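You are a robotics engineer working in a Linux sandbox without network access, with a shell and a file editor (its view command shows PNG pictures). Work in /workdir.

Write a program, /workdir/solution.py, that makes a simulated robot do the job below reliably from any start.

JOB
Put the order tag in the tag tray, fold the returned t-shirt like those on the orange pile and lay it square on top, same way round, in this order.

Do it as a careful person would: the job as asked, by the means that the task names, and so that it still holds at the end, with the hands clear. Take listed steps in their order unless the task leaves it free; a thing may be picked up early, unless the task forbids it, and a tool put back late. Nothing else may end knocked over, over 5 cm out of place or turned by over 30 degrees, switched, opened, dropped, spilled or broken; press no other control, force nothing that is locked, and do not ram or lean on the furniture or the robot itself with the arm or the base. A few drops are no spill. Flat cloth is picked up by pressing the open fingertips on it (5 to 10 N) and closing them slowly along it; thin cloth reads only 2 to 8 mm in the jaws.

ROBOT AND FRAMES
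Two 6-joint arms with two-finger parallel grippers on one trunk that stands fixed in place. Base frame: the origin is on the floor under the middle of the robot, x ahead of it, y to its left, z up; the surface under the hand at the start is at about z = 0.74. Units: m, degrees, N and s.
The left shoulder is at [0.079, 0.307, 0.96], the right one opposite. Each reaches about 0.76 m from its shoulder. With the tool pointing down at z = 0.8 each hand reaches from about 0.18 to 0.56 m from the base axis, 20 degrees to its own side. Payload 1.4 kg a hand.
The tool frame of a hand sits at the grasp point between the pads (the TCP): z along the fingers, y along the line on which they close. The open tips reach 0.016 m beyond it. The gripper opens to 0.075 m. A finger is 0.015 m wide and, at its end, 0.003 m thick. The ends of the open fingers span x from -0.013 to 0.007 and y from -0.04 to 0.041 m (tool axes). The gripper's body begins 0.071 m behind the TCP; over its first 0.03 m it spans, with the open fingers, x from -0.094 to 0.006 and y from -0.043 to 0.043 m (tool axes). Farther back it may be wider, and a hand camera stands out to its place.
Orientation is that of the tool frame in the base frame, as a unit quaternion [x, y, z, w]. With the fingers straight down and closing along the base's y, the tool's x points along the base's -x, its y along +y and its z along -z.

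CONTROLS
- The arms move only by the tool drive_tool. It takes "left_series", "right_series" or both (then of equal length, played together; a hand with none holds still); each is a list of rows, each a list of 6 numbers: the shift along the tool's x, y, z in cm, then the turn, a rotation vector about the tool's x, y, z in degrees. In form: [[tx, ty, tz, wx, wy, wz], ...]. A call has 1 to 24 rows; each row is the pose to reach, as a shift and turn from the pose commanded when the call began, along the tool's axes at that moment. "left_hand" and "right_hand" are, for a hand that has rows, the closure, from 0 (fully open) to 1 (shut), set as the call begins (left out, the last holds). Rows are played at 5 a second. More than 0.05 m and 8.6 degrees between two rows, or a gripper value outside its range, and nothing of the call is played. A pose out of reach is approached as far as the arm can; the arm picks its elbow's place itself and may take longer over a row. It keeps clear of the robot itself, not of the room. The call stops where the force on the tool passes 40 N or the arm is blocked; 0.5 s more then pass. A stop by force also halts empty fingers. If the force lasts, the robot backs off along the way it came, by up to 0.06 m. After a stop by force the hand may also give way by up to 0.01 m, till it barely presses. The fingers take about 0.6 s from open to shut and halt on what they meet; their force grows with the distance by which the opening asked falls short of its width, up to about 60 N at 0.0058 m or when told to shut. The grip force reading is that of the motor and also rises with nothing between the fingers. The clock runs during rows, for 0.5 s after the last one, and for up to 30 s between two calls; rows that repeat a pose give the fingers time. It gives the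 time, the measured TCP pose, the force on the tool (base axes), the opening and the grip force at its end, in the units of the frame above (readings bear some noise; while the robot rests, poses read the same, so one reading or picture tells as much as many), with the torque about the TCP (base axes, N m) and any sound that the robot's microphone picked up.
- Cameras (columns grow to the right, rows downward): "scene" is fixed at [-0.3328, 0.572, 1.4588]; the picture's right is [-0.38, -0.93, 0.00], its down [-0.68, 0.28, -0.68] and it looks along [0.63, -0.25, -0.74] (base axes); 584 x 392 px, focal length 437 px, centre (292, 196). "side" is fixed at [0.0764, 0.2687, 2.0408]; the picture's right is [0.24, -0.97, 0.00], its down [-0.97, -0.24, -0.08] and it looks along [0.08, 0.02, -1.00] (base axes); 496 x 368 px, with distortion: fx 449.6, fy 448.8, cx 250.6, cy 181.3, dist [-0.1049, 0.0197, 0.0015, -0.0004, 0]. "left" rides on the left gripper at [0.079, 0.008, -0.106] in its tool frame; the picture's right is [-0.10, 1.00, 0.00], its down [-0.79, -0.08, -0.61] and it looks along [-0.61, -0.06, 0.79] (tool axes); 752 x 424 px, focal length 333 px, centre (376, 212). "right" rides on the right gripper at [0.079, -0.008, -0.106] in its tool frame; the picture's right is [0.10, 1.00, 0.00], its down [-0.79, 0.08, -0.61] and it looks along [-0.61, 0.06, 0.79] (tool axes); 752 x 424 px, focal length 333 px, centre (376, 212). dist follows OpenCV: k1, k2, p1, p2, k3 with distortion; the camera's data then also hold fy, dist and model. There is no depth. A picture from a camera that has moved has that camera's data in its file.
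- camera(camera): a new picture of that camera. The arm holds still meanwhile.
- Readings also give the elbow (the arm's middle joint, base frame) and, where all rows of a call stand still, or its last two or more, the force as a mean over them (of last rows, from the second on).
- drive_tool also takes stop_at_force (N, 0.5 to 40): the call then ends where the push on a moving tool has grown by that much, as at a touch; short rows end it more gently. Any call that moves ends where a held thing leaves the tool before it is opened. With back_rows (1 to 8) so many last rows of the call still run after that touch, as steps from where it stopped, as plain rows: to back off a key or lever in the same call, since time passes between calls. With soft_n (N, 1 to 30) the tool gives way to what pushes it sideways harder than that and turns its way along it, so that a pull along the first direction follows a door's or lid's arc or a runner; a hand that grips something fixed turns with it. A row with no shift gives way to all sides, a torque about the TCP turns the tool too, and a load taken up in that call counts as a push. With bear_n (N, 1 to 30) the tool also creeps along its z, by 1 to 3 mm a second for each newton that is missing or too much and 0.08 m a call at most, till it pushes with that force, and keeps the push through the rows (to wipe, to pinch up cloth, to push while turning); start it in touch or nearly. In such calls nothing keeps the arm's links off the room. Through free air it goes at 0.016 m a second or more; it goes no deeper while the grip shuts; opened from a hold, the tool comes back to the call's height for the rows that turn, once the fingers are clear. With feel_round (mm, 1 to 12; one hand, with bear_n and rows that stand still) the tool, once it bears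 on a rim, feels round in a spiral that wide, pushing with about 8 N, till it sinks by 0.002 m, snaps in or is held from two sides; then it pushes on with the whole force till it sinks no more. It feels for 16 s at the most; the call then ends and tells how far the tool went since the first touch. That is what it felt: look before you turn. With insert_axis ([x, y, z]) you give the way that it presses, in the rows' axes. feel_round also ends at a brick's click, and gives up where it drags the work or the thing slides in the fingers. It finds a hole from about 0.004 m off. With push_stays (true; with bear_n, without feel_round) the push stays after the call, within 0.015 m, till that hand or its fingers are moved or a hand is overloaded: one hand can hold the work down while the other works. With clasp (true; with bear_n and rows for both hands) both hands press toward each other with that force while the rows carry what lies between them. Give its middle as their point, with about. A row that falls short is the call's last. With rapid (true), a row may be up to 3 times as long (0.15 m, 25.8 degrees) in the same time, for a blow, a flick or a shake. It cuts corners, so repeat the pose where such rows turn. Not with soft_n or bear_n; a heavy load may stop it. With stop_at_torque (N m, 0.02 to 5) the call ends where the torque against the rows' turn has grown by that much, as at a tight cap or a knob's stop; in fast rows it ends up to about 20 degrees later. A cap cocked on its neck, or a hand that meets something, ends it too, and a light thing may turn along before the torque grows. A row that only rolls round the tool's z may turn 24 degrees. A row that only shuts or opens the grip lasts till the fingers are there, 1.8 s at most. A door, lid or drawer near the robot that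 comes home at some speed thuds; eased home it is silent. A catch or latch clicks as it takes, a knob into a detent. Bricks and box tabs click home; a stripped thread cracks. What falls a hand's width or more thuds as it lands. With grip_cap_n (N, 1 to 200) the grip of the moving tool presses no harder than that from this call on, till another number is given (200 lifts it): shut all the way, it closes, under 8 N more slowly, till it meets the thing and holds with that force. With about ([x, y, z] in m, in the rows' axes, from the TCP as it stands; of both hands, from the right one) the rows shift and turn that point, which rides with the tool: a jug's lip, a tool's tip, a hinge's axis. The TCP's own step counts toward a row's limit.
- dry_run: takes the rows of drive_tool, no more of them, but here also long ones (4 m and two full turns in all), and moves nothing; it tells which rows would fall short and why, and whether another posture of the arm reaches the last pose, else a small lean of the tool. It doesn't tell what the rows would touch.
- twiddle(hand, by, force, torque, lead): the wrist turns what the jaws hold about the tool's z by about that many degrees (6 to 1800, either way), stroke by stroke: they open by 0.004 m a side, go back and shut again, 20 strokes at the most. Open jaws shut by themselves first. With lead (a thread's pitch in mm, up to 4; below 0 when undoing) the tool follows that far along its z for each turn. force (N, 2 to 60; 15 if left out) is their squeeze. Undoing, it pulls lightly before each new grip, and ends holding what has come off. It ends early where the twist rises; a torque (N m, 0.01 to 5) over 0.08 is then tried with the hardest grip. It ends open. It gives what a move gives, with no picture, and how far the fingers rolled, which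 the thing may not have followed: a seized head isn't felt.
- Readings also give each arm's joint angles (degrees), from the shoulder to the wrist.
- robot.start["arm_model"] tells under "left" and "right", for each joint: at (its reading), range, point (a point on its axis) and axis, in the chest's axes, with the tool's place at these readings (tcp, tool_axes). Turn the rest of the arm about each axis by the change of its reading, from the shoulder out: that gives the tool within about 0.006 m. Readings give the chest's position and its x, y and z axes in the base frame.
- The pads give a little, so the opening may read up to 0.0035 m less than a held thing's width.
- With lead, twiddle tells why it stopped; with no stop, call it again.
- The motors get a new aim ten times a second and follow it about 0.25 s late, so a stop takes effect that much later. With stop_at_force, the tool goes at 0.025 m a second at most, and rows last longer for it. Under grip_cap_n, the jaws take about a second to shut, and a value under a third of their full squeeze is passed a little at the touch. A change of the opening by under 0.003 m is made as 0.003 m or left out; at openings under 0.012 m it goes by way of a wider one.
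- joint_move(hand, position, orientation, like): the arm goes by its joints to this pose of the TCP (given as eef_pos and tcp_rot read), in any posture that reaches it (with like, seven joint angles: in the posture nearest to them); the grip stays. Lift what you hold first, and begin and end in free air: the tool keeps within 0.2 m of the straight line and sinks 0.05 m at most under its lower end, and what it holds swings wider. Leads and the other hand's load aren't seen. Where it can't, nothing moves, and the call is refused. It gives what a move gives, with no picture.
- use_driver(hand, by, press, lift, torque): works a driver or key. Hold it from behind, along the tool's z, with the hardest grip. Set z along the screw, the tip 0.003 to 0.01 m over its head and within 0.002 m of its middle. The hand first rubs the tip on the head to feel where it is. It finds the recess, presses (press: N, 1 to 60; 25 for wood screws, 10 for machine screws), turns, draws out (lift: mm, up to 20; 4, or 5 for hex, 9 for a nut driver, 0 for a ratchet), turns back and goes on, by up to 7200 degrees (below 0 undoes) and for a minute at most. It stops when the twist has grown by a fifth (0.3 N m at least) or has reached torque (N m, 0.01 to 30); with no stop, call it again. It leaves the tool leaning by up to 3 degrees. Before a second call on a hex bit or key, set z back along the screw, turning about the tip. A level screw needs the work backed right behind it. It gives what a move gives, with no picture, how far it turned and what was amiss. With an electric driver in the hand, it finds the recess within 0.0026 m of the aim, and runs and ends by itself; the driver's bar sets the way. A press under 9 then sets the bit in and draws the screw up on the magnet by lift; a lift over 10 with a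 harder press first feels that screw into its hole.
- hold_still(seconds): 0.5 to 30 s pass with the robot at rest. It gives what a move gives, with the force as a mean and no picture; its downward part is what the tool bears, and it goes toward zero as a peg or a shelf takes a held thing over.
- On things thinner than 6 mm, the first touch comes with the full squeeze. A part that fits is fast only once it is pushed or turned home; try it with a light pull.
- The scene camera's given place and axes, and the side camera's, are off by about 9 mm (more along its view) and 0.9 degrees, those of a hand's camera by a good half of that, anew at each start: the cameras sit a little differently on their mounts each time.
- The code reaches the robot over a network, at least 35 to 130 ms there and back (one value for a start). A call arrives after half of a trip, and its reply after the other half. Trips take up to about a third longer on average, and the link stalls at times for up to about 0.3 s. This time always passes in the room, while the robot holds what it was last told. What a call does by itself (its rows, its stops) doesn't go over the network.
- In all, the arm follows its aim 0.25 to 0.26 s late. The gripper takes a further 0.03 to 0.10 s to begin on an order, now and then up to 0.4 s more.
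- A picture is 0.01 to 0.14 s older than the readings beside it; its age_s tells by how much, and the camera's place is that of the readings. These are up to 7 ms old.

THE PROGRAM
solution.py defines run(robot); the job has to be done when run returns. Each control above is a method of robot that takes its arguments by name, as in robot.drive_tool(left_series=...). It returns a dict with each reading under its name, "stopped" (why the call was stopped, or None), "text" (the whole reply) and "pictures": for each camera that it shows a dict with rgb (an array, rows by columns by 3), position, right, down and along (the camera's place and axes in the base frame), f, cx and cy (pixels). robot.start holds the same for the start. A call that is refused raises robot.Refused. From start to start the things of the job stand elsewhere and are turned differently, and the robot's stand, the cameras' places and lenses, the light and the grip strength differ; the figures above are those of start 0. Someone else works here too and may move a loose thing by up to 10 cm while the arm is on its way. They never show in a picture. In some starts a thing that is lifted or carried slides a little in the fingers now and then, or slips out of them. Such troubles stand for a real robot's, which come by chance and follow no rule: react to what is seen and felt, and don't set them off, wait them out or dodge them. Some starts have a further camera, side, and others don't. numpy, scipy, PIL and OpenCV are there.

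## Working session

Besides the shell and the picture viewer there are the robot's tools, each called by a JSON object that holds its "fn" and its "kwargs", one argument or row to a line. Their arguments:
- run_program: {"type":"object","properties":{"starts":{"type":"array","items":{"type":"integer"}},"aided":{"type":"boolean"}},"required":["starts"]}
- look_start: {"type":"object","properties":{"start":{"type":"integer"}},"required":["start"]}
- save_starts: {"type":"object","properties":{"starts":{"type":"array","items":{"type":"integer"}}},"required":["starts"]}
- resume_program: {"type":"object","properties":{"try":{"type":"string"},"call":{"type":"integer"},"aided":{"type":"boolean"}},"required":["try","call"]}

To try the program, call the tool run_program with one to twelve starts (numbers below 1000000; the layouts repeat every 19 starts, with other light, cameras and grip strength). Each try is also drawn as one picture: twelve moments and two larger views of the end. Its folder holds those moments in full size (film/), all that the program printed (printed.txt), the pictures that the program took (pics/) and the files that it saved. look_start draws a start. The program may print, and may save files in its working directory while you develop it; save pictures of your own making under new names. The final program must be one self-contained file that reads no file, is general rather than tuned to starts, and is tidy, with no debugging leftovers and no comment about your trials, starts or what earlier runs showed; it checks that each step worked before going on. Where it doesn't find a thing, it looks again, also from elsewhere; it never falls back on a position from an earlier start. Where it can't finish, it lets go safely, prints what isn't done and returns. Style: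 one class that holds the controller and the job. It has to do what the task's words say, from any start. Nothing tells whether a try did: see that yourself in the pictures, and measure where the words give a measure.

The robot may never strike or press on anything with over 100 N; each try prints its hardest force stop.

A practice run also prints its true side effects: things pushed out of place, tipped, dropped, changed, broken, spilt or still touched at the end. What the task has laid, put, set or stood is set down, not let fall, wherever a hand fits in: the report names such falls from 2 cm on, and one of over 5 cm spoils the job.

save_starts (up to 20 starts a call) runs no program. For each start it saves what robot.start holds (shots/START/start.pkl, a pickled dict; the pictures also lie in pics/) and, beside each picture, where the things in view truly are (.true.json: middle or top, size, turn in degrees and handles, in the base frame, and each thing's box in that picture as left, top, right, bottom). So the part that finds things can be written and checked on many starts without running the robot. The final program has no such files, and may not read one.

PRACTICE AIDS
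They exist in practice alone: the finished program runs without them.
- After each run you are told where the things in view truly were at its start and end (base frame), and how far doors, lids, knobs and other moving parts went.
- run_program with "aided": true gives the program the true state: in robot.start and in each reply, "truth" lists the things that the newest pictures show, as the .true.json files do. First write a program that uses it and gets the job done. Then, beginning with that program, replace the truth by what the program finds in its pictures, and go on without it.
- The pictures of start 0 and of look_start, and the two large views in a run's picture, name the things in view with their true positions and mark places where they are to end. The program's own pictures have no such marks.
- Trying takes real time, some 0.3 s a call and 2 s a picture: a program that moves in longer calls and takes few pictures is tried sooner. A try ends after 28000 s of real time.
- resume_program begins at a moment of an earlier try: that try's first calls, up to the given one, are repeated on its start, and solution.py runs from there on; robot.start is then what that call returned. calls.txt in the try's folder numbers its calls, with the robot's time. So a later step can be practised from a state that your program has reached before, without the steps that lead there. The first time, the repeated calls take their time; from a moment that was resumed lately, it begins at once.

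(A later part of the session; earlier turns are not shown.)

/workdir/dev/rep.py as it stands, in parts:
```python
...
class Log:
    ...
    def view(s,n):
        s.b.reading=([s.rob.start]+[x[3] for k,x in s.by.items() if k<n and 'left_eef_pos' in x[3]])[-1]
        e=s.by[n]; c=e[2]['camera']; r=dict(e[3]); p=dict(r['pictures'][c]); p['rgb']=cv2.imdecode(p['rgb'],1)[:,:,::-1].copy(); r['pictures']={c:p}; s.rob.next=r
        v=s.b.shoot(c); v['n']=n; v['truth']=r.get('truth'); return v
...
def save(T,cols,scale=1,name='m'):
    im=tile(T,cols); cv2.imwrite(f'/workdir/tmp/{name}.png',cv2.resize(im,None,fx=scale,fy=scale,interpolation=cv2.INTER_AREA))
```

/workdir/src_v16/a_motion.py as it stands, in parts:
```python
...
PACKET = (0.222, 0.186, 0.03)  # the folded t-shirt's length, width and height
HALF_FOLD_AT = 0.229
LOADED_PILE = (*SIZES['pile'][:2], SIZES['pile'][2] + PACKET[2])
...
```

```bash
cd /workdir && diff src_v15/e_fold.py src/e_fold.py; grep -n "HALF_FOLD_AT =" src_v15/a_motion.py; diff src_v15/f_pile.py src/f_pile.py; cd dev; OMP_NUM_THREADS=1 python ../tmp/t101.py 049 051 | cut -c1-220; cd ..; awk -F'[][]' '$2>=521' runs/051_start134/trace.txt | cut -c1-200 | grep -v JUDGE; echo; awk -F'[][]' '$2>=400 && $2<=490' runs/051_start140/trace.txt | cut -c1-220;  awk -F'[][]' '$2>=1043 && $2<=1090' runs/051_start140/trace.txt | cut -c1-220
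```

```text
101c101
<             ways = self.plan_fold(spots, goals, place[2] + 180, 0.025, 0.2, 15)
---
>             ways = self.plan_fold(spots, goals, place[2] + 180, 0.028, 0.22, 15)
123c123
<                    abs(sun[1]) - 0.022, sun[0] + packet[3] / 2 - SUN_FROM_FOLD) < self.leniency
---
>                    abs(sun[1]) - 0.022, abs(sun[0] - PILE_SUN[0]) - 0.03) < self.leniency
64:HALF_FOLD_AT = 0.203
311,313c311
<         # With a long upper half it goes farther, so that it overhangs at neither end.
<         upper = self.to_local(packet, self.sun_on(shirt))[0] + packet[3] / 2
<         end = -0.086 - np.clip(upper / 2 - 0.037, 0, 0.014)
---
>         end = 0.017 - packet[3] / 2
338c336
<         sun = self.read_print(views, self.place_in(pile, LAID_SUN), LOADED_PILE[2])
---
>         sun = self.read_print(views, self.place_in(pile, PILE_SUN), LOADED_PILE[2])
346c344
<         return (np.abs(self.sun - LAID_SUN) < (0.022 + self.leniency, 0.026 + self.leniency, 13)).all() and overhang < 3e-4
---
>         return (np.abs(self.sun - PILE_SUN) < (0.026 + self.leniency, 0.026 + self.leniency, 13)).all() and overhang < 3e-4
356,357c354
<                 self.close_on_cloth({hand: pose}, 7)
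<                 if self.has_cloth(hand):
---
>                 if self.close_on_cloth({hand: pose}, 7) and self.has_cloth(hand):
049_start114 552 L 210 sun2fold 67 sun2far 143 y -2 | pile sun [-55.  -6.] fold [-129  -94] far [62 95] neck [77, -33] y [-117  -75   49   99]  0.044
049_start116 378 L 225 sun2fold 92 sun2far 133 y -6 | pile sun [-40.  -9.] fold [-115 -109] far [ 90 102] neck [101, -12] y [-96 -85  79  86]  0.032
049_start117 909 L 220 sun2fold 81 sun2far 139 y 9 | pile sun [-47.  13.] fold [-105 -101] far [87 98] neck [95, 21] y [-85 -80  89  91]  0.043
049_start118 634 L 212 sun2fold 67 sun2far 145 y -10 | pile sun [-51.  -8.] fold [-100  -98] far [91 94] neck [95, -7] y [-90 -82  89  90]  0.036
049_start119 490 L 217 sun2fold 74 sun2far 143 y -6 | pile sun [-43. -13.] fold [-92 -92] far [105 105] neck [111, -11] y [-90 -88  85  92]  0.032
049_start123 884 L 224 sun2fold 90 sun2far 134 y 9 | pile sun [-34.   7.] fold [-107 -106] far [ 99 113] neck [105, 10] y [-72 -70  86  88]  0.04
049_start125 954 L 218 sun2fold 82 sun2far 136 y -10 | pile sun [-41.  -5.] fold [-115 -106] far [95 97] neck [99, -5] y [-84 -83  69  80]  0.036
049_start127 817 L 228 sun2fold 98 sun2far 130 y -7 | pile sun [-38.  -0.] fold [-113 -111] far [102 110] neck [108, -9] y [-80 -74  68  83]  0.038
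051_start122 920 L 213 sun2fold 30 sun2far 183 y -11 | pile sun [-82. -16.] fold [-112 -101] far [109 112] neck [59, -12] y [-98 -79  78  92]  0.039
051_start124 538 L 206 sun2fold 46 sun2far 160 y -12 | pile sun [-69.  -8.] fold [-101  -99] far [101 111] neck [74, -5] y [-81 -75  84 112]  0.044
051_start126 431 L 214 sun2fold 46 sun2far 168 y -2 | pile sun [-80.  -3.] fold [-116 -101] far [ 98 110] neck [65, -7] y [-89 -81  67  84]  0.037
051_start128 472 L 211 sun2fold 51 sun2far 160 y 1 | pile sun [-61.  -1.] fold [-106  -96] far [106 109] neck [80, -6] y [-82 -65  82  84]  0.041
051_start129 409 L 207 sun2fold 59 sun2far 148 y -11 | pile sun [-55.  -7.] fold [-106  -95] far [ 97 102] neck [87, 7] y [-95 -77  81  83]  0.042
051_start130 472 L 210 sun2fold 53 sun2far 157 y -14 | pile sun [-68.  -0.] fold [-103  -90] far [ 99 113] neck [79, -3] y [-80 -49  81  97]  0.042
051_start131 407 L 210 sun2fold 57 sun2far 153 y -9 | pile sun [-68.  -9.] fold [-104 -100] far [ 92 107] neck [73, -10] y [-70 -59  83  83]  0.043
051_start132 541 L 205 sun2fold 64 sun2far 141 y -11 | pile sun [-60.  -6.] fold [-111 -106] far [83 91] neck [80, -9] y [-77 -73  81  81]  0.044
051_start133 733 L 208 sun2fold 52 sun2far 156 y 1 | pile sun [-67.  -5.] fold [-105 -100] far [ 99 107] neck [80, -13] y [-99 -95  75  92]  0.041
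051_start134 521 L 203 sun2fold 33 sun2far 170 y -17 | pile sun [-73.  -5.] fold [-104  -96] far [101 125] neck [63, 14] y [-83 -41  94 111]  0.043
051_start139 1002 L 210 sun2fold 40 sun2far 170 y -2 | pile sun [-73.   7.] fold [-103  -96] far [ 92 116] neck [64, 21] y [-99 -95  89  97]  0.051
[521] t=740/2053 INSPECT True [-0.073 -0.005  1.266]
[521] t=740/2053 [ 0.355 -0.252 20.   ] [[-1.0, -8.0, 1.0], [2.0, -2.0, -1.0]]
[521] t=740/2053 STEP put_pile_back
[525] t=743/2056 pile guess [ 0.345 -0.255 22.051] seen [ 0.341 -0.246 24.097] [ 0.355 -0.252 20.   ] [[-1.0, -8.0, 1.0], [2.0, -2.0, -1.0]]
[525] t=743/2056 pile to [  0.164  -0.632 -10.592]
[538] t=766/2085 pile guess [ 0.36  -0.322 21.952] seen [ 0.357 -0.293 25.645] [ 0.371 -0.295 23.   ] [[0.0, -10.0, 1.0], [3.0, -3.0, -2.0]]
[551] t=784/2110 pile guess [ 0.403 -0.354 34.541] seen [ 0.396 -0.349 38.608] [ 0.409 -0.344 37.   ] [[3.0, -15.0, 1.0], [6.0, -12.0, -1.0]]
[564] t=806/2144 pile guess [ 0.351 -0.408 47.986] seen [ 0.37  -0.433 37.146] [ 0.38  -0.423 36.   ] [[2.0, -15.0, 1.0], [5.0, -14.0, 0.0]]
[575] t=823/2175 pile guess [ 0.315 -0.489 42.86 ] seen [ 0.305 -0.498 44.355] [ 0.316 -0.482 46.   ] [[5.0, -8.0, 1.0], [5.0, -5.0, 0.0]]
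[598] t=848/2211 pile guess [ 0.247 -0.554 44.355] seen [  0.25   -0.544 226.893] [ 0.256 -0.542 45.   ] [[5.0, -8.0, 1.0], [5.0, -5.0, 1.0]]
[598] t=848/2212 SLID False [8.60000e-02 8.90000e-02 2.37485e+02]
[602] t=852/2215 FAILED RuntimeError('the pile is not back in its place')
[602] t=852/2215 SETDOWN {'left': False, 'right': False}
[604] t=854/2217 STEP put_pile_back
[608] t=858/2220 pile guess [  0.25   -0.544 226.893] seen [ 1.26000e-01 -5.89000e-01  1.52297e+02] [ 0.256 -0.542 45.   ] [[5.0, -8.0, 1.0], [5.0, -5.0, 1.0]]
[608] t=858/2220 pile to [  0.164  -0.632 -10.592]
[610] t=868/2239 SHORT right cmd [ 0.272 -0.5    0.769] read [ 0.262 -0.519  0.809] 13.236 [6.1, 13.5, 31.4]
[611] t=870/2249 STOP stopped in row 5 (right hand): the force on the tool passed its limit at 54 N (the readings are from after the stop); the commanded pose is now the measured one
[611] t=870/2249 SHORT right cmd [ 0.195 -0.582  0.77 ] read [ 0.257 -0.522  0.815] 13.579 [0.1, -0.9, 3.1]
[628] t=886/2267 pile guess [ 1.26000e-01 -5.89000e-01  1.52297e+02] seen [  0.248  -0.547 229.528] [ 0.256 -0.542 45.   ] [[4.0, -8.0, 1.0], [5.0, -5.0, 1.0]]
[628] t=886/2267 SLID False [8.40000e-02 8.50000e-02 2.40121e+02]
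[632] t=890/2270 FAILED RuntimeError('the pile is not back in its place')
[632] t=890/2270 SETDOWN {'left': False, 'right': False}
[634] t=892/2271 STEP put_tray_back
[634] t=892/2271 tray from [  0.462  -0.663 -25.652] to [ 5.97000e-01 -1.39000e-01  1.54597e+02]
[651] t=918/2289 TRAY True [  0.594  -0.135 -24.679] [0.596, -0.134, 0.757] 155.0
[651] t=918/2289 STEP rest
[653] t=922/2291 end

[419] t=446/437 STEP fold_and_pile
[427] t=455/444 pile guess [6.74000e-01 5.50000e-02 2.59178e+02] seen [ 6.9400e-01 -2.7000e-02 -2.9301e+01] [6.61e-01 6.50e-02 7.70e+01] [[1.0, -10.0, 2.0], [6.0, -5.0, -1.0]]
[427] t=455/445 tray from [  0.213   0.531 -35.668] to [  0.16    0.54  -35.668]
[443] t=474/460 TRAY True [  0.165   0.539 144.614] [0.164, 0.537, 0.757] -35.0
[455] t=488/471 shirt area 0.033 open 0.22
[455] t=488/471 pile to [  0.42    0.7   -29.301]
[468] t=523/511 pile guess [ 6.9900e-01 -1.2000e-02 -2.4033e+01] seen [6.9100e-01 3.7000e-02 4.2202e+01] [6.61e-01 6.50e-02 7.70e+01] [[1.0, -10.0, 2.0], [6.0, -5.0, -1.0]]
[468] t=523/536 SLID False [ 0.271 -0.663 71.502]
[480] t=560/563 shirt area 0.033 open 0.22
[480] t=560/563 grasp any
[488] t=571/606 pinch left [0.48  0.316] shift [-3. -0.] miss [-3. -2.  1.] tilt 4 w 0.003
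[488] t=571/606 pinch right [0.391 0.152] shift [ 0. -4.] miss [-2.  5.  5.] tilt 36 w 0.004
[1043] t=1519/3325 shirt area 0.041 open 0.28
[1043] t=1519/3325 PACKET False [  0.558   0.184 -17.714   0.217   0.198] out 0.012 sun [-7.4000e-02 -3.0000e-03  1.3014e+01]
[1043] t=1519/3325 FAILED RuntimeError('the t-shirt is not folded neatly')
[1043] t=1519/3325 SETDOWN {'left': False, 'right': False}
[1045] t=1522/3326 STEP fold_and_pile
[1053] t=1529/3332 pile guess [6.9100e-01 3.7000e-02 4.2202e+01] seen [7.2200e-01 3.9000e-02 9.0604e+01] [7.22e-01 5.50e-02 8.90e+01] [[-2.0, 2.0, -5.0], [6.0, 11.0, -6.0]]
[1065] t=1543/3342 shirt area 0.041 open 0.28
[1065] t=1543/3342 pile to [ 0.42   0.7   90.604]
[1077] t=1590/3397 pile guess [7.3000e-01 6.9000e-02 7.7273e+01] seen [7.3000e-01 6.0000e-02 8.7705e+01] [7.31e-01 7.80e-02 8.60e+01] [[-2.0, 1.0, -5.0], [0.0, 12.0, -5.0]]
[1077] t=1590/3430 SLID False [ 0.31  -0.64  -2.899]
[1089] t=1633/3450 shirt area 0.042 open 0.29
[1089] t=1633/3451 grasp any
```

```bash
cd /workdir/dev && cat pics.py; cat calls.py; cat ../tmp/t91.py; cat ends.py
```

```text
"""pics.py RUN_startN n1,n2,... [cols] [scale]: logged pictures at or after these calls"""
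from rep import *
L=Log('/workdir/runs/'+sys.argv[1],-1); N=[min(k for k in L.shots if k>=int(n)) for n in sys.argv[2].split(',')]
T=[cv2.putText(np.ascontiguousarray(L.view(n)['rgb'][:,:,::-1]),str(n),(5,20),0,.7,(0,255,255),2) for n in N]
save(T,int(sys.argv[3]) if len(sys.argv)>3 else 2,float(sys.argv[4]) if len(sys.argv)>4 else 1)
"""calls.py RUN_startN a b: what was commanded and read"""
from rep import *
L=Log('/workdir/runs/'+sys.argv[1],-1)
for n in range(int(sys.argv[2]),int(sys.argv[3])+1):
    e=L.by[n]; k=e[2]; r=e[3]
    if e[1]=='camera': print(n,'cam',k['camera']); continue
    o={a:(len(v) if 'series' in a else round(v,2)) for a,v in k.items()}; s=f"{n} t={r['time_s']:.1f} {' '.join(a[:1]+a[-2:]+'='+str(v) for a,v in o.items())}"
    for h in M.HANDS:
        if h+'_series' in k:
            c=e[4][h]; s+=f" | {h[0]} cmd {np.round(c[0],3)} d {np.round(1000*(np.array(r[h+'_eef_pos'])-c[0]))} j {np.round(np.delete(r[h+'_joint angles'],2))} w {r[h+'_grip_width']} f {np.round(r[h+'_wrist_force'])}"
    print(s.replace('. ',' ').replace('.]',']').replace('  ',' ').replace('  ',' '),{a:v for a,v in r.items() if a not in ('truth',) and isinstance(v,str)} or '')
import sys,re; sys.path.insert(0,'/workdir/dev')
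from rep import *
T=[]
for d in sorted(glob.glob('/workdir/runs/'+sys.argv[1]+'_start*')):
    if not os.path.exists(d+'/trace.txt') or 'PACKET' not in open(d+'/trace.txt').read(): continue
    L=Log(d,-1); b=L.b
    for i,(n,tag,x) in enumerate(L.states):
        if tag!='packet': continue
        l=[l for l in open(d+'/trace.txt') if l.startswith(f'[{n}]') and 'PACKET' in l][0]
        m=re.match(r'\[(\d+)\] \S+ PACKET (\w+) \[(.*?)\] out',l); pk=np.array(m[3].split(),float)
        if pk[3]>.27: continue
        L.use(i); x=[x for k,t,x in L.data if t=='shirt' and k<=n][-1]; V=[L.view(k) for k in x['views']]
        sh=b.chart(V,0.012); pk=b.fit_box(sh,pk,M.PACKET); loc=b.to_local(pk,sh['outline']); out=b.outside(pk,sh['outline'])
        collar=(loc[:,0]>0)&(np.abs(loc[:,1])<0.075); sun=b.sun_on(sh); s2=b.read_print([v for v in V if v['tool'] is not None],b.place_in(pk,M.PILE_SUN),0.02)
        t=x['truth']; C=np.round(1000*b.to_local(pk,t['corners'])).astype(int).tolist() if t else None
        print(len(T),d[-11:],n,m[2][0],'box',np.round(pk[3:]*1000),'collar',round(1000*out[collar].max()),'rest',np.round(1000*np.percentile(out[~collar],[97,99,100])),'sun',None if sun is None else np.round(1000*b.to_local(pk,sun)),'read',None if s2 is None else np.round(np.r_[1000*b.to_local(pk,s2),s2[2]-pk[2]]),C,flush=True)
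        v=[v for v in V if v['tool'] is not None][1]; g=b.grid((-.16,-.14),(.16,.14),.001)[::-1,::-1]
        px=b.pixels_of(v,np.dstack([b.to_base(pk,g),np.full(g.shape[:2],.755)])).astype('f4'); im=cv2.remap(v['rgb'][:,:,::-1].copy(),px,None,cv2.INTER_LINEAR)
        P=lambda p:(int(140-1000*p[1]),int(160-1000*p[0]))
        for p in loc: cv2.circle(im,P(p),0,(255,0,0))
        cv2.rectangle(im,P(pk[3:5]/2),P(-pk[3:5]/2),(255,255,255)); cv2.putText(im,f'{len(T)} {d[-3:]} {m[2][0]}',(2,14),0,.5,(0,0,0),2); T.append(im)
save(T,6)
"""ends.py RUN starts: the pictures of the pile at the inspection and at the end"""
from rep import *
T=[]
for s in sys.argv[2].split(','):
    d=f'/workdir/runs/{sys.argv[1]}_start{s}'; L=Log(d,-1)
    laid=[(n,x) for n,t,x in L.states if t=='laid']
    if not laid: continue
    n,st=laid[-1]; N=[k for k in L.shots if k<=n][-4:]; snap=[k for _,t,x in L.data if t=='snap' for k in x][-1:]
    for k in [N[0],N[3]]+snap:
        v=L.view(k); p=(st['places']['pile'] if k in N else L.b.places['pile'])
        G=L.b.to_base(p,L.b.grid((-.17,-.15),(.17,.15),.001)[::-1,::-1]); im=np.ascontiguousarray(L.b.sample(v,v['rgb'].astype('f4'),G,.085)[:,:,::-1]); im=np.clip(im*200/np.percentile(im[...,2],97),0,255).astype('u1')
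        T.append(cv2.putText(im,f'{s} #{k}',(3,14),0,.5,(0,255,255),1))
    T+=[0*T[-1]]*(-len(T)%3)
save(T,6)
```

```bash
cd /workdir && sed -i 's/^HALF_FOLD_AT = 0.229/HALF_FOLD_AT = 0.216/' src/a_motion.py && sed -n 150,348p src/b_seeing.py
```

```text
        return None

    def read_print(self, views, guess, height):
        """The place of the print on a folded shirt, near a guess, with the nearest turn that its rays allow; or None."""
        near, far = (self.grid((-half, -half), (half + 0.001, half + 0.001), 0.002) for half in (0.072, 0.2))
        radii, angles = np.linalg.norm(near, axis=-1), SUN_RAYS * np.arctan2(near[..., 1], near[..., 0])
        ring, disc = np.abs(radii - 0.051) < 0.019, radii < 0.026
        kernels = np.float32([ring * np.cos(angles) / ring.sum(), ring * np.sin(angles) / ring.sum(), disc / disc.sum()])
        likely, found = np.exp(-(far ** 2).sum(axis=-1) / 0.15 ** 2), []
        for view in views:
            printed = np.float32(self.sample(view, view['labels'], self.to_base(guess, far), height) == PRINT)
            cos, sin, filled = (cv2.filter2D(printed, -1, kernel, borderType=cv2.BORDER_CONSTANT).ravel() for kernel in kernels)
            best = (np.hypot(cos, sin) * filled * likely.ravel()).argmax()
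            if np.hypot(cos[best], sin[best]) > 0.04 and filled[best] > 0.25:
                found.append([*far.reshape(-1, 2)[best], cos[best], sin[best]])
        if 2 * len(found) <= len(views) or np.ptp(found, axis=0)[:2].max() > 0.05:
            return None
        mean = np.mean(found, axis=0)
        return self.place_in(guess, (*mean[:2], self.bearing(-mean[2:]) / SUN_RAYS))

    def shape_misfit(self, view, eye, thing, place, blob):
        """How many pixels a patch's edge, and the print in it, lie from where a thing at a place has them."""
        local = (self.solid(thing, place) - eye[0]) @ eye[1].T
        flat = local[:, :2] / np.maximum(local[:, 2:], 0.02)
        hull = flat[cv2.convexHull(flat.astype(np.float32), returnPoints=False)[:, 0]]
        normals = (np.roll(hull, -1, axis=0) - hull) @ [[0, -1], [1, 0]]
        normals /= np.linalg.norm(normals, axis=1, keepdims=True) + 1e-12
        misses = (blob['rays'][:, :2] @ normals.T - (hull * normals).sum(axis=1)).max(axis=1) * view['focal'][0] + 0.5
        if blob['sun'] is None:
            return misses
        sun = eye[1] @ (self.point(self.to_base(place, self.sun[:2]), self.sizes[thing][2]) - eye[0])
        return np.r_[misses, np.tile((blob['sun'][:2] - sun[:2] / max(sun[2], 0.02)) * view['focal'], 20)]

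    def table_rim(self, view):
        """Rays along the borders of the table's colour that no thing of the job makes."""
        labels = view['labels']
        keep = ~self.morph(self.morph((labels == TRAY) | (labels == TAG) | (view['red'] > 0.3), cv2.MORPH_OPEN, 3),
                           cv2.MORPH_DILATE, 15)
        keep[:4], keep[-4:], keep[:, :4], keep[:, -4:] = False, False, False, False
        rim = [outline for outline in self.outlines(self.morph(labels == TABLE, cv2.MORPH_OPEN, 5)) if len(outline) > 150]
        rim = np.vstack(rim + [np.zeros((0, 2), int)])
        rays = self.rays_of(view, rim[keep[rim[:, 1], rim[:, 0]]])
        return self.thinned(rays[np.abs(self.rim_misfit(view, self.eye(view), self.table, rays)) < 30], 150)

    def rim_misfit(self, view, eye, table, rays):
        """How many pixels the rays pass from the nearest edge of the table."""
        corners = self.to_base(table, np.array([[1, 1], [1, -1], [-1, -1], [-1, 1]]) * np.array(table[3:5]) / 2)
        corners = (np.c_[corners, np.full(4, TABLE_Z)] - eye[0]) @ eye[1].T
        lines = np.cross(corners, np.roll(corners, -1, axis=0))
        misses = rays @ (lines / np.linalg.norm(lines[:, :2], axis=1, keepdims=True)).T * view['focal'][0] + 0.5
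        return misses[np.arange(len(rays)), np.abs(misses).argmin(axis=1)]

    @staticmethod
    def adjust(start, spread, terms, scales):
        """Robust least squares. Terms are (indices, function of those values, weight); spread is the prior's."""
        values = np.array(start, float)
        for scale in scales:
            normal, slope = np.diag(spread ** -2.0), (values - start) / spread ** 2
            for indices, misfit, weight in terms:
                residual = misfit(values[indices])
                nudges = np.diag(1e-3 * spread[indices])
                jacobian = np.stack([(misfit(values[indices] + nudge) - residual) / nudge.sum() for nudge in nudges], 1)
                jacobian[np.abs(jacobian * spread[indices]).max(axis=1) > 1000] = 0
                weights = weight / (1 + (residual / scale) ** 2) ** 2
                normal[np.ix_(indices, indices)] += jacobian.T @ (weights[:, None] * jacobian)
                slope[indices] += jacobian.T @ (weights * residual)
            values -= np.linalg.solve(normal, slope)
        return values

    def find_table(self, views):
        """The rectangle that holds the most of the table's colour and the least else."""
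        grid = self.grid((-0.6, -1.3), (1.4, 1.3), 0.01)
        seen = np.array([self.sample(view, view['labels'], grid, 0, 255) for view in views])
        score = np.clip((seen == TABLE).sum(axis=0) - 0.6 * (seen == OTHER).sum(axis=0), -1, 1)
        points, score = grid[score != 0], score[score != 0]
        best = (0, None)
        for turn in np.arange(-45.0, 45.0):
            cells = np.round(self.to_local((0, 0, turn), points) * 100).astype(int) + 200
            limits = np.array([[0, 400], [0, 400]])
            for axis in (0, 1, 0, 1):
                within = (cells[:, 1 - axis] >= limits[1 - axis, 0]) & (cells[:, 1 - axis] <= limits[1 - axis, 1])
                gains = score[within] if limits.max() < 400 else np.maximum(score[within], 0) - 0.1
                total = np.cumsum(np.bincount(cells[within, axis], gains, 400))
                end = (total - np.minimum.accumulate(total)).argmax()
                limits[axis] = end - total[end::-1].argmin() + 1, end
            gain = total[end] - total[:end + 1].min()
            if gain > best[0]:
                best = gain, (*self.to_base((0, 0, turn), limits.mean(axis=1) / 100 - 2), turn,
                              *(np.diff(limits)[:, 0] + 1) / 100)
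        if best[0] < 1000:
            raise RuntimeError('the table is not to be seen')
        self.table = np.array(best[1])

    def wall(self):
        """A box for the wall at the table's right end, with a margin for the forearm."""
        turn = self.table[2] + 90 * (self.table[4] > self.table[3])
        left = self.direction(turn) * np.sign(self.direction(turn)[1])
        return (*(self.table[:2] - (max(self.table[3:]) / 2 + 0.47) * left), turn, 1.0, 4.0, 0.0, 3.0)

    def sightings(self, views, thing, near, within=0.09):
        """For each view that shows it, the patch of a thing that is near a place."""
        found = []
        for view in views:
            blobs = [blob for blob in self.blobs(view, thing) if np.linalg.norm(blob['middle'] - near[:2]) < within]
            if blobs:
                found.append((view, max(blobs, key=lambda blob: len(blob['plan']))))
        return found

    def locate(self, views, thing, tolerance=1.5):
        """Find a thing where its shape best explains the pictures; how well it does, or 0 if it is not found."""
        middles = []
        for blob in sorted((blob for view in views for blob in self.blobs(view, thing)), key=lambda blob: -blob['whole']):
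            if all(np.linalg.norm(blob['middle'] - middle) > 0.07 for middle in middles):
                middles.append(blob['middle'])
        best = 0
        for middle in middles[:4]:
            terms = [(np.arange(3), lambda place, view=view, eye=self.eye(view), blob=blob:
                      self.shape_misfit(view, eye, thing, place, blob), 1.0)
                     for view, blob in self.sightings(views, thing, middle)]
            for turn in range(0, 360 if thing == 'pile' else 180, 45):
                place = self.adjust([*middle, turn], np.array([0.05, 0.05, 60]), terms,
                                    np.geomspace(40, 2 * tolerance, 9))
                support = np.concatenate([1 / (1 + (misfit(place) / tolerance) ** 2) for _, misfit, _ in terms])
                if support.sum() > 15 and support.sum() * support.mean() > best:
                    best, self.places[thing] = support.sum() * support.mean(), place
        return best

    @staticmethod
    def doubts(camera):
        """Likely errors of a camera's turn and place; on a hand also of the joints, and of the base's place and tilt."""
        if camera in HANDS:
            return [0.5] * 3 + [0.005] * 3 + [2.0] * 6 + [0.01, 0.01, 0.003, 1.0, 1.0]
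        return [0.9] * 3 + [0.01] * 3

    def calibrate(self, views):
        """Fit the errors of the arms and cameras, the table and the things to all pictures at once."""
        names = [*self.errors, *self.places, 'table']
        blocks = [*map(np.zeros_like, self.errors.values()), *self.places.values(), self.table]
        spreads = [*map(self.doubts, self.errors), *[[0.04, 0.04, 20]] * len(self.places), [0.04, 0.04, 4, 0.06, 0.06]]
        index = dict(zip(names, np.split(np.arange(sum(map(len, blocks))), np.cumsum([len(b) for b in blocks]))))
        terms = []
        for view in views:
            rays = self.table_rim(view)
            if len(rays):
                terms.append((np.r_[index[view['camera']], index['table']], lambda values, view=view, rays=rays:
                              self.rim_misfit(view, self.eye(view, values[:-5]), values[-5:], rays), 0.03))
        for thing, place in self.places.items():
            for view, blob in self.sightings(views, thing, place):
                terms.append((np.r_[index[view['camera']], index[thing]],
                              lambda values, view=view, thing=thing, blob=blob: self.shape_misfit(
                                  view, self.eye(view, values[:-3]), thing, values[-3:], blob),
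                              0.03 if thing == 'pile' else 0.08))
        values = self.adjust(np.concatenate(blocks), np.concatenate(spreads), terms, np.geomspace(40, 2.5, 14))
        self.errors = {name: values[index[name]] for name in self.errors}
        self.places = {thing: values[index[thing]] for thing in self.places}
        self.table = values[index['table']]

    def lookout(self, hand, target, swing=0.0, distance=0.3, height=0.3, roll=0.0):
        """A pose from which a hand's camera sees a place on the table past the fingers."""
        limits = (-62, 115) if hand == 'left' else (-115, 62)
        azimuth, far = np.clip(self.azimuth(hand, target) + swing, *limits), self.radius(hand, target)
        for radius in np.arange(np.clip(far - distance, np.clip(far - 0.12, 0.17, 0.23), 0.4), 0.16, -0.03):
            tilt = self.bearing((height, far - radius)) - self.bearing((height, distance))
            pose = self.raised(hand, azimuth, radius, height, roll, max(tilt, 0))
            if pose:
                return pose
        return self.rest_pose(hand)

    def peek(self, hand, pose):
        self.travel(hand, pose, 0.18, opening=0.0)
        return self.shoot(hand)

    def survey(self):
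        """Look all round, find the table, the tray, the tag and the pile, and calibrate on them."""
        self.move({hand: [self.rest_pose(hand)] for hand in HANDS}, opening=0.0)
        views = [self.shoot(camera) for camera in (*self.fixed_cameras, *HANDS)]
        for hand, side in zip(HANDS, (1, -1)):
            views += [self.peek(hand, self.raised(hand, side * azimuth, 0.2, 0.3)) for azimuth in (70, 5, -45)]
            self.rest([hand])
        self.find_table(views)
        self.fixtures = [*ROBOT_PARTS, self.wall()]
        for thing in ('tray', 'tag'):
            self.locate(views, thing, 8)
        self.calibrate(views)
        self.locate(views, 'pile', 4)
        for hand in HANDS:
            targets = sorted([place[:2] for place in self.places.values()] + [np.array(self.table[:2])],
                             key=lambda target: self.azimuth(hand, target))
            for target, roll in zip(targets, itertools.cycle((35, -35))):
                if self.radius(hand, target) < 0.85:
                    views.append(self.peek(hand, self.lookout(hand, target, -roll / 2, 0.08, 0.19, roll)))
                    views.append(self.peek(hand, self.lookout(hand, target, roll / 4, 0.25, 0.36, -roll / 2)))
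            self.rest([hand])
        for tolerance in (5, 2):
            for thing in SIZES:
                self.locate(views, thing, tolerance)
            self.calibrate(views)
        self.fixtures = [*ROBOT_PARTS, self.wall()]
        return views
```

```bash
cd /workdir/dev && OMP_NUM_THREADS=1 python - <<'E'
from rep import *
T=[]
for d,N in (('051_start140',(425,427,466,468,1051,1053)),('051_start134',(573,575,584,586,606,608))):
    L=Log('/workdir/runs/'+d,-1); print([k for k in L.shots if (415<k<470 if '140' in d else 570<k<630)])
    for n in N:
        n=min(k for k in L.shots if k>=n); T.append(cv2.putText(np.ascontiguousarray(L.view(n)['rgb'][:,:,::-1]),d[-3:]+' '+str(n),(5,20),0,.7,(0,255,255),2))
save(T,3,0.8)
E
```

```text
[417, 419, 421, 423, 425, 427, 429, 431, 433, 441, 443, 445, 447, 450, 452, 454, 455, 466, 468]
[573, 575, 584, 586, 588, 590, 592, 594, 596, 598, 600, 602, 606, 608, 614, 616, 618, 620, 622, 624, 626, 628]
```

View /workdir/tmp/m.png

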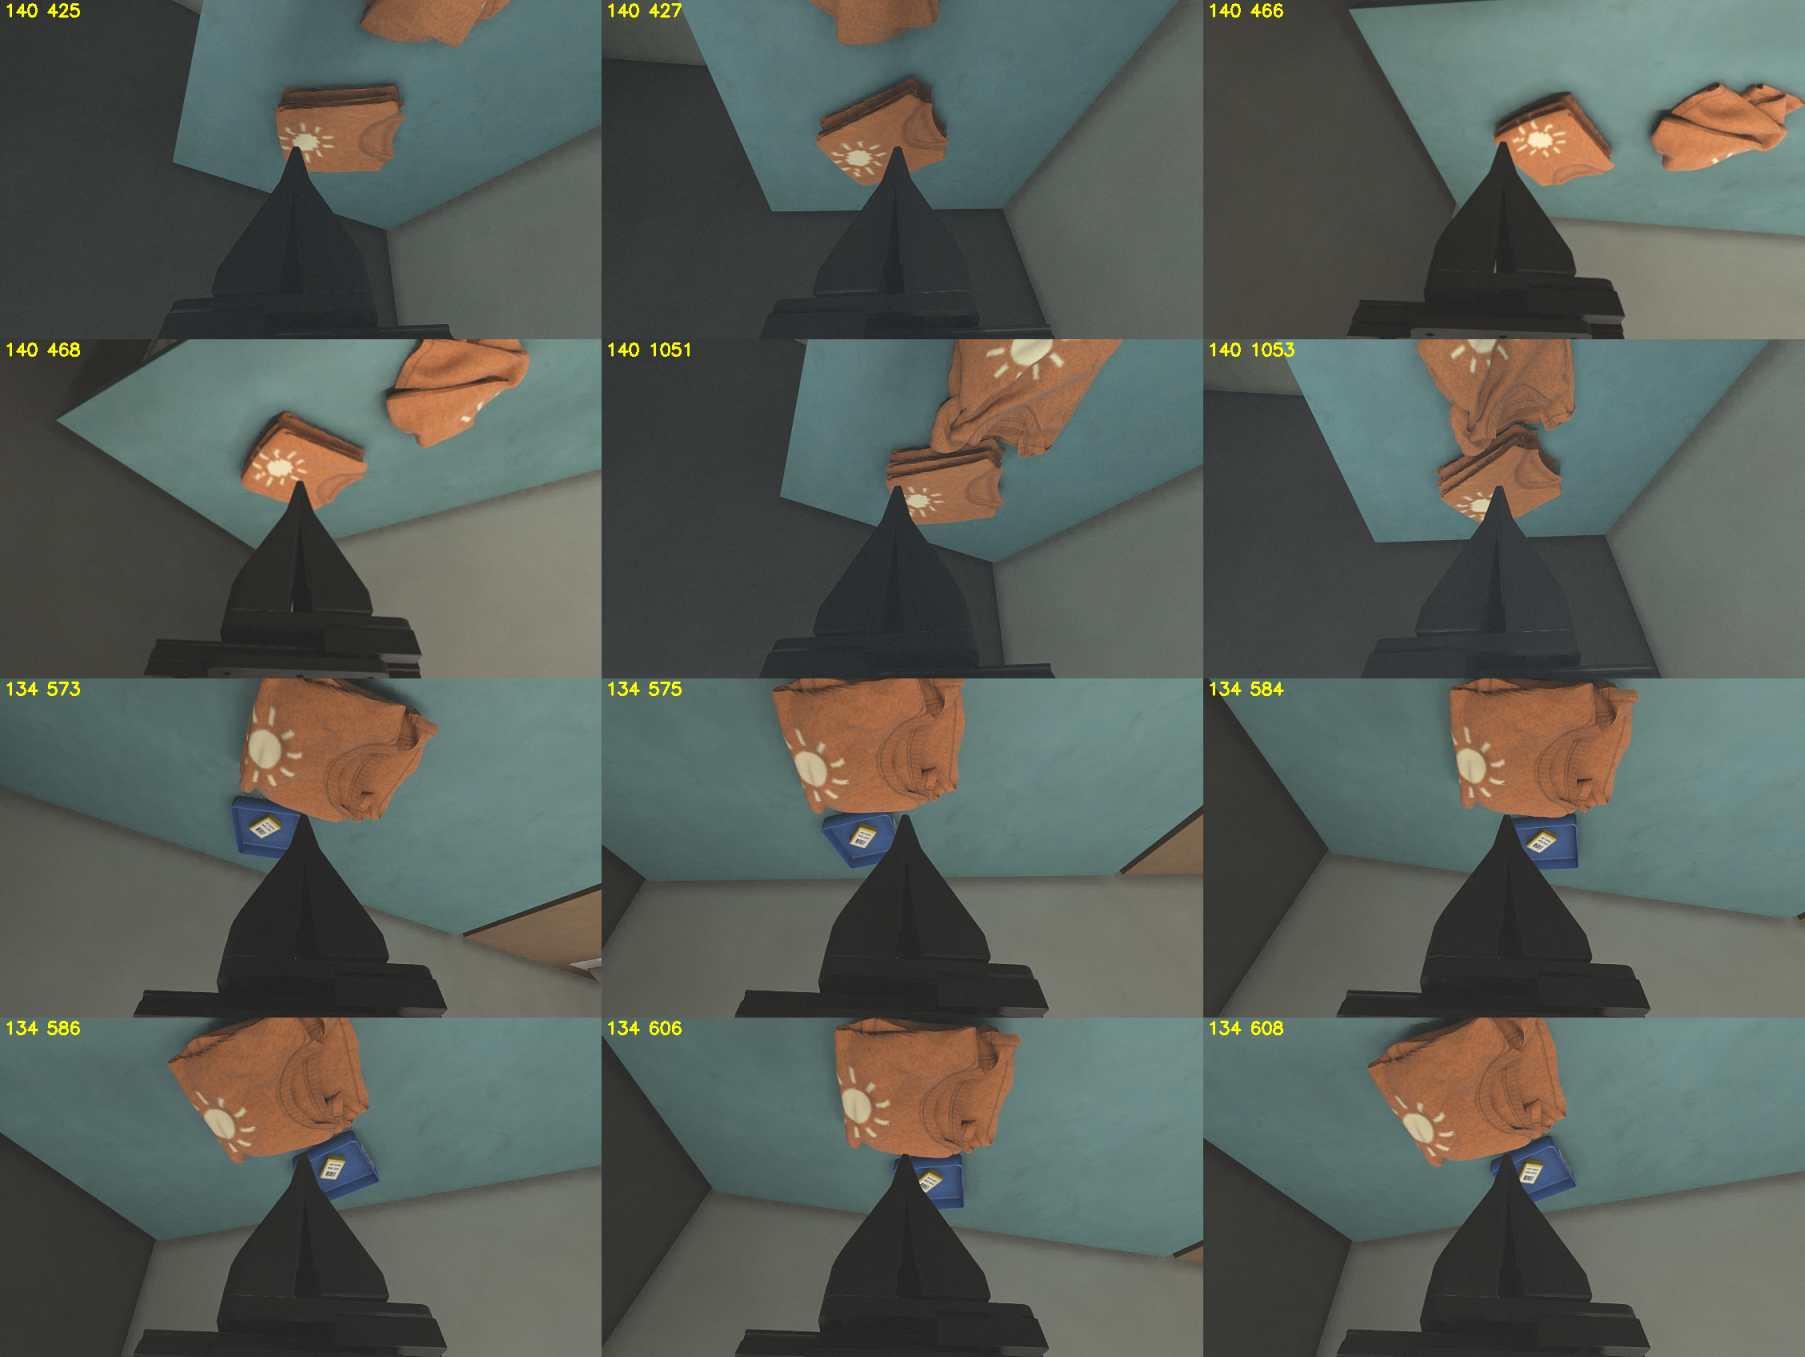

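```bash
cd /workdir/dev && export OMP_NUM_THREADS=1; python calls.py 051_start124 488 502 | cut -c1-200; grep -E "^\[(4[5-9].|50.)\]" ../runs/051_start124/trace.txt | cut -c1-260;  python calls.py 051_start122 878 885 | cut -c1-200; grep -E "^\[(8[4-8].)\]" ../runs/051_start122/trace.txt | cut -c1-260; python calls.py 051_start140 56 64 | cut -c1-220; python calls.py 051_start124 544 553 | cut -c1-200
```

```text
488 t=775.8 res=2 | r cmd [ 0.342 -0.132 0.801] d [ -3 -28 11] j [ 31 31 107 46 95 -17] w 0.0588 f [ 2 -7 19] 
489 t=776.8 res=2 | r cmd [ 0.342 -0.112 0.799] d [ -7 -35 14] j [ 34 33 103 49 96 -14] w 0.0588 f [ 2 -8 18] 
490 t=777.8 res=2 | r cmd [ 0.342 -0.092 0.797] d [-12 -40 16] j [ 36 35 100 52 96 -11] w 0.0588 f [ 2 -9 20] 
491 t=778.9 res=2 | r cmd [ 0.343 -0.072 0.795] d [-17 -42 17] j [38 38 96 54 94 -7] w 0.0588 f [ 2 -8 21] 
492 t=779.9 res=2 | r cmd [ 0.344 -0.052 0.795] d [-21 -44 18] j [40 41 91 58 94 -3] w 0.0588 f [ 0 -10 19] 
493 t=781.0 res=2 | r cmd [ 0.346 -0.032 0.793] d [-24 -47 20] j [42 44 86 61 93 -0] w 0.0588 f [ 0 -10 20] 
494 t=782.0 res=2 | r cmd [ 0.348 -0.012 0.792] d [-26 -48 21] j [43 47 80 64 92 3] w 0.059 f [ -2 -10 19] 
495 t=783.1 res=2 | r cmd [0.351 0.008 0.79 ] d [-29 -49 23] j [45 51 73 68 92 7] w 0.059 f [-2 -9 18] 
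496 t=784.1 res=2 | r cmd [0.354 0.028 0.788] d [-32 -53 25] j [46 54 67 72 92 9] w 0.0588 f [ -2 -10 21] 
497 t=785.1 res=2 | r cmd [0.358 0.048 0.788] d [-34 -52 25] j [47 59 58 76 90 12] w 0.059 f [ -2 -10 20] 
498 t=786.2 res=2 | r cmd [0.363 0.067 0.787] d [-36 -51 27] j [48 66 46 82 89 15] w 0.059 f [-2 -9 20] 
499 t=787.4 res=2 | r cmd [0.37 0.086 0.786] d [-39 -51 33] j [48 71 33 88 88 16] w 0.0596 f [3 4 6] {'stopped': 'stopped in row 2 (right hand): the force on the tool passed its limit at 40 N (the rea
500 t=788.3 res=1 | r cmd [0.331 0.035 0.818] d [ 0 0 -0] j [48 71 33 88 88 16] w 0.0596 f [3 4 7] {'stops so far': '1, the hardest at 40 N'}
501 t=790.0 res=5 | r cmd [0.332 0.034 0.899] d [ 1 2 -7] j [49 52 49 80 88 17] w 0.0596 f [ 4 4 -0] {'stops so far': '1, the hardest at 40 N'}
502 t=793.1 rid=1 res=12 | r cmd [ 0.225 -0.471 1.043] d [-5 2 -2] j [-47 -5 94 82 89 1] w 0.0596 f [ 0 0 -0] {'stops so far': '1, the hardest at 40 N'}
[451] t=735/2042 pile guess [ 0.545 -0.314 27.098] seen [ 0.546 -0.315 27.571] [ 0.549 -0.315 27.   ] [[2.0, -10.0, 1.0], [7.0, -4.0, -2.0]]
[451] t=735/2042 pile to [ 0.294  0.029 -2.496]
[477] t=764/2079 drag right [ 0.583 -0.306  0.813] [ 0.34  -0.192  0.813] tilt [14, 0, 0, 0, 0] [2, 6, 16, 18, 20, 21, 19, 18, 19, 21, 23, 25, 24, 24, 23, 24, 24, 25, 25, 26, 24, 25]
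[481] t=768/2082 pile guess [ 0.299 -0.202 -2.466] seen [ 0.303 -0.189 17.817] [ 0.31 -0.19 17.  ] [[5.0, -11.0, 0.0], [12.0, -4.0, -3.0]]
[499] t=787/2106 STOP stopped in row 2 (right hand): the force on the tool passed its limit at 40 N (the readings are from after the stop); the commanded pose is now the measured one
[499] t=787/2106 SHORT right cmd [0.37  0.086 0.786] read [0.331 0.035 0.818] 13.977 [3.0, 3.5, 6.4]
[501] t=790/2109 drag right [ 0.35  -0.174  0.813] [0.344 0.027 0.813] tilt [0, 0, 0, 0, 0] [6, 10, 20, 23, 19, 18, 20, 21, 19, 20, 19, 18, 21, 20, 20, 6]
[506] t=797/2114 pile guess [0.292 0.006 3.102] seen [0.292 0.027 9.966] [0.299 0.021 9.   ] [[7.0, -10.0, -1.0], [14.0, -8.0, -4.0]]
[506] t=797/2114 SLID True [-2.0000e-03 -1.0000e-03  1.2461e+01]
878 t=1305.6 res=2 | r cmd [ 0.351 -0.002 0.789] d [-25 -51 25] j [ 46 52 71 71 92 -13] w 0.0598 f [ -3 -10 19] 
879 t=1306.5 res=2 | r cmd [0.355 0.018 0.787] d [-28 -53 27] j [ 47 57 64 75 92 -11] w 0.0598 f [ -2 -11 19] 
880 t=1307.5 res=2 | r cmd [0.361 0.037 0.786] d [-30 -51 28] j [ 48 62 53 81 91 -11] w 0.06 f [ -3 -11 18] 
881 t=1308.4 res=2 | r cmd [0.367 0.056 0.783] d [-32 -54 30] j [ 49 69 40 87 90 -10] w 0.06 f [ -3 -11 20] 
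882 t=1309.7 res=2 | r cmd [0.37 0.07 0.781] d [-27 -39 20] j [50 80 18 94 89 -8] w 0.06 f [-3 -4 14] 
883 t=1310.8 res=4 | r cmd [0.342 0.031 0.781] d [15 15 38] j [50 65 42 76 88 -9] w 0.06 f [ 0 -0 8] {'stopped': 'stopped in row 3 (right hand): the force on the tool passed its limit at 53 N (the rea
884 t=1312.6 res=6 | r cmd [0.342 0.03 0.88 ] d [-1 -0 -9] j [50 54 51 77 88 -8] w 0.0602 f [-0 -2 -1] {'stops so far': '1, the hardest at 53 N'}
885 t=1315.6 rid=1 res=12 | r cmd [ 0.23 -0.457 1.041] d [-2 -2 -5] j [-43 -4 95 82 90 -0] w 0.0602 f [ 1 -1 0] {'stops so far': '1, the hardest at 53 N'}
[841] t=1267/3280 pile guess [  0.448  -0.292 -29.592] seen [  0.448  -0.293 -29.647] [  0.457  -0.298 -30.   ] [[-1.0, -4.0, 1.0], [5.0, 2.0, -2.0]]
[841] t=1267/3280 pile to [ 0.321  0.078 -4.706]
[862] t=1289/3304 drag right [ 0.46  -0.311  0.813] [ 0.339 -0.132  0.813] tilt [0, 0, 0, 0, 0] [1, 12, 19, 22, 25, 26, 23, 20, 22, 23, 25, 20, 24, 22, 23, 23, 20]
[866] t=1292/3307 pile guess [ 0.324 -0.111 -4.731] seen [ 0.316 -0.107 -9.232] [  0.329  -0.11  -10.   ] [[12.0, -19.0, 1.0], [18.0, -13.0, -2.0]]
[883] t=1311/3328 STOP stopped in row 3 (right hand): the force on the tool passed its limit at 53 N (the readings are from after the stop); the commanded pose is now the measured one
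[883] t=1311/3328 SHORT right cmd [0.342 0.031 0.781] read [0.357 0.047 0.819] 1.847 [0.3, -0.4, 8.1]
[884] t=1313/3330 drag right [ 0.331 -0.14   0.813] [0.338 0.019 0.813] tilt [0, 0, 0, 0, 0] [5, 15, 23, 20, 18, 18, 20, 16, 19, 19, 19, 18, 20, 14]
[889] t=1320/3334 pile guess [ 0.32   0.053 -5.615] seen [  0.329   0.075 -10.609] [  0.343   0.065 -11.   ] [[11.0, -20.0, 0.0], [17.0, -14.0, -2.0]]
[889] t=1320/3334 SLID True [ 8.000e-03 -4.000e-03 -5.902e+00]
56 t=79.0 rid=1 les=5 lnd=1.0 | l cmd [0.024 0.479 1.002] d [-3 -1 1] j [-99 -13 111 79 90 -17] w 0.0 f [ 0 0 -0] 
57 cam left
58 t=80.8 les=5 lnd=0.0 | l cmd [0.051 0.49 0.819] d [-3 2 1] j [-95 27 120 56 89 4] w 0.075 f [ 0 -0 1] 
59 cam left
60 t=82.0 les=2 | l cmd [0.051 0.489 0.795] d [-2 0 1] j [-95 30 122 51 89 4] w 0.075 f [-0 -0 1] 
61 t=84.1 sce=10 les=3 | l cmd [0.052 0.489 0.759] d [ 0 -3 10] j [-95 35 122 46 88 4] w 0.075 f [-0 1 -1] {'stopped': "stopped in row 3 (left hand): the force on the tool changed by as much as was asked; the commanded p
62 t=84.9 les=1 lnd=0.0 | l cmd [0.053 0.486 0.769] d [ 0 1 -0] j [-95 35 122 46 88 4] w 0.075 f [-1 -1 0] 
63 t=85.9 les=2 | l cmd [0.053 0.485 0.838] d [ 3 2 -3] j [-94 23 120 59 88 5] w 0.075 f [ 0 1 -1] 
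64 t=87.9 rid=1 les=7 lnd=1.0 | l cmd [0.145 0.461 1.001] d [ 3 1 -2] j [-65 -13 111 78 90 16] w 0.0 f [ 0 0 -0] 
544 t=871.8 rid=1 les=13 lnd=1.0 | l cmd [0.272 0.153 0.852] d [2 1 2] j [ 11 -7 152 18 67 86] w 0.0 f [-0 -1 0] {'stops so far': '1, the hardest at 40 N'}
545 t=873.2 les=4 | l cmd [0.272 0.153 0.775] d [0 1 1] j [ 11 15 158 -10 67 86] w 0.0 f [-0 -1 1] {'stops so far': '1, the hardest at 40 N'}
546 t=874.1 les=1 | l cmd [0.272 0.151 0.766] d [0 1 0] j [ 11 19 158 -14 67 86] w 0.0 f [0 1 1] {'stops so far': '1, the hardest at 40 N'}
547 t=875.3 b_n=6 les=3 | l cmd [0.272 0.151 0.766] d [ 1 -1 -3] j [ 11 20 158 -16 67 87] w 0.0 f [ 1 -0 0] {'stops so far': '1, the hardest at 40 N'}
548 t=876.5 b_n=6 les=3 | l cmd [0.273 0.148 0.759] d [-1 1 2] j [ 12 21 158 -17 67 87] w 0.0 f [-0 -0 1] {'stops so far': '1, the hardest at 40 N'}
549 t=877.8 b_n=6 les=3 | l cmd [0.274 0.147 0.756] d [-1 1 2] j [ 12 22 158 -18 67 88] w 0.0 f [0 2 1] {'stops so far': '1, the hardest at 40 N'}
550 t=879.0 b_n=6 les=3 | l cmd [0.274 0.145 0.754] d [-1 1 2] j [ 12 23 158 -19 67 88] w 0.0 f [-1 0 1] {'stops so far': '1, the hardest at 40 N'}
551 t=881.6 les=15 | l cmd [0.286 0.039 0.762] d [-9 65 5] j [ 23 21 155 -18 71 99] w 0.0 f [-1 -0 -1] {'stopped': 'stopped in row 10 (left hand): the force on the tool passed its limit at 40 N (the r
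552 t=883.3 les=5 | l cmd [0.274 0.132 0.864] d [ 1 1 -1] j [ 16 -8 150 18 69 92] w 0.0 f [-0 -1 -2] {'stops so far': '2, the hardest at 40 N'}
553 t=886.8 rid=1 les=14 lnd=1.0 | l cmd [0.174 0.096 1.058] d [ 1 -1 1] j [57 -8 93 82 89 17] w 0.0 f [-1 1 -1] {'stops so far': '2, the hardest at 40 N'}
```

```bash
cd /workdir/dev && export OMP_NUM_THREADS=1; python pics.py 051_start140 57,59,66,68,387,401 3 0.8; grep -E "^\[(38.|39.|40.|41.)\]" ../runs/051_start140/trace.txt | cut -c1-200; python calls.py 051_start140 398 412 | cut -c1-220
```

```text
[389] t=417/409 STOP stopped in row 3 (left hand): the force on the tool changed by as much as was asked; the commanded pose now lies on the row's line, as far along as the tool got
[389] t=417/409 SHORT left cmd [0.059 0.479 0.759] read [0.061 0.474 0.774] 3.15 [-0.2, -1.0, 0.4]
[419] t=446/437 STEP fold_and_pile
398 t=425.9 rid=1 les=5 lnd=1.0 | l cmd [0.026 0.479 1.002] d [ 2 -1 0] j [-96 -14 111 79 90 -15] w 0.0 f [ 0 -0 1] 
399 cam left
400 t=428.5 les=9 lnd=0.0 | l cmd [0.053 0.485 0.819] d [-2 -1 0] j [-95 27 120 57 89 5] w 0.075 f [0 0 1] 
401 cam left
402 t=429.6 les=2 | l cmd [0.052 0.49 0.795] d [-2 -1 0] j [-95 32 120 52 89 5] w 0.075 f [ 1 -1 1] 
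403 t=431.6 sce=10 les=3 | l cmd [0.052 0.491 0.76 ] d [-2 -1 1] j [-95 39 120 46 89 4] w 0.075 f [ 0 -1 1] 
404 t=433.0 g_n=25 les=1 lnd=1.0 | l cmd [0.052 0.491 0.76 ] d [-2 -2 1] j [-95 39 120 46 89 4] w 0.0614 f [ 0 0 -1] 
405 t=435.7 les=11 | l cmd [0.204 0.541 0.814] d [ 2 1 -1] j [-59 45 91 69 90 1] w 0.0614 f [0 0 0] 
406 cam left
407 cam scene
408 cam side
409 t=437.2 les=3 | l cmd [0.202 0.541 0.767] d [1 1 0] j [-60 51 92 62 90 0] w 0.0614 f [-0 -2 0] 
410 t=438.2 les=1 lnd=0.0 | l cmd [0.202 0.541 0.767] d [ 0 1 -0] j [-60 51 91 62 90 0] w 0.075 f [0 1 1] 
411 t=439.4 les=3 | l cmd [0.202 0.54 0.839] d [ 0 0 -1] j [-59 42 89 73 90 1] w 0.075 f [ 1 0 -1] 
412 t=441.5 rid=1 les=7 lnd=1.0 | l cmd [0.174 0.433 1.001] d [-0 2 2] j [-54 -14 112 80 90 15] w 0.035 f [-1 1 -0] 
```

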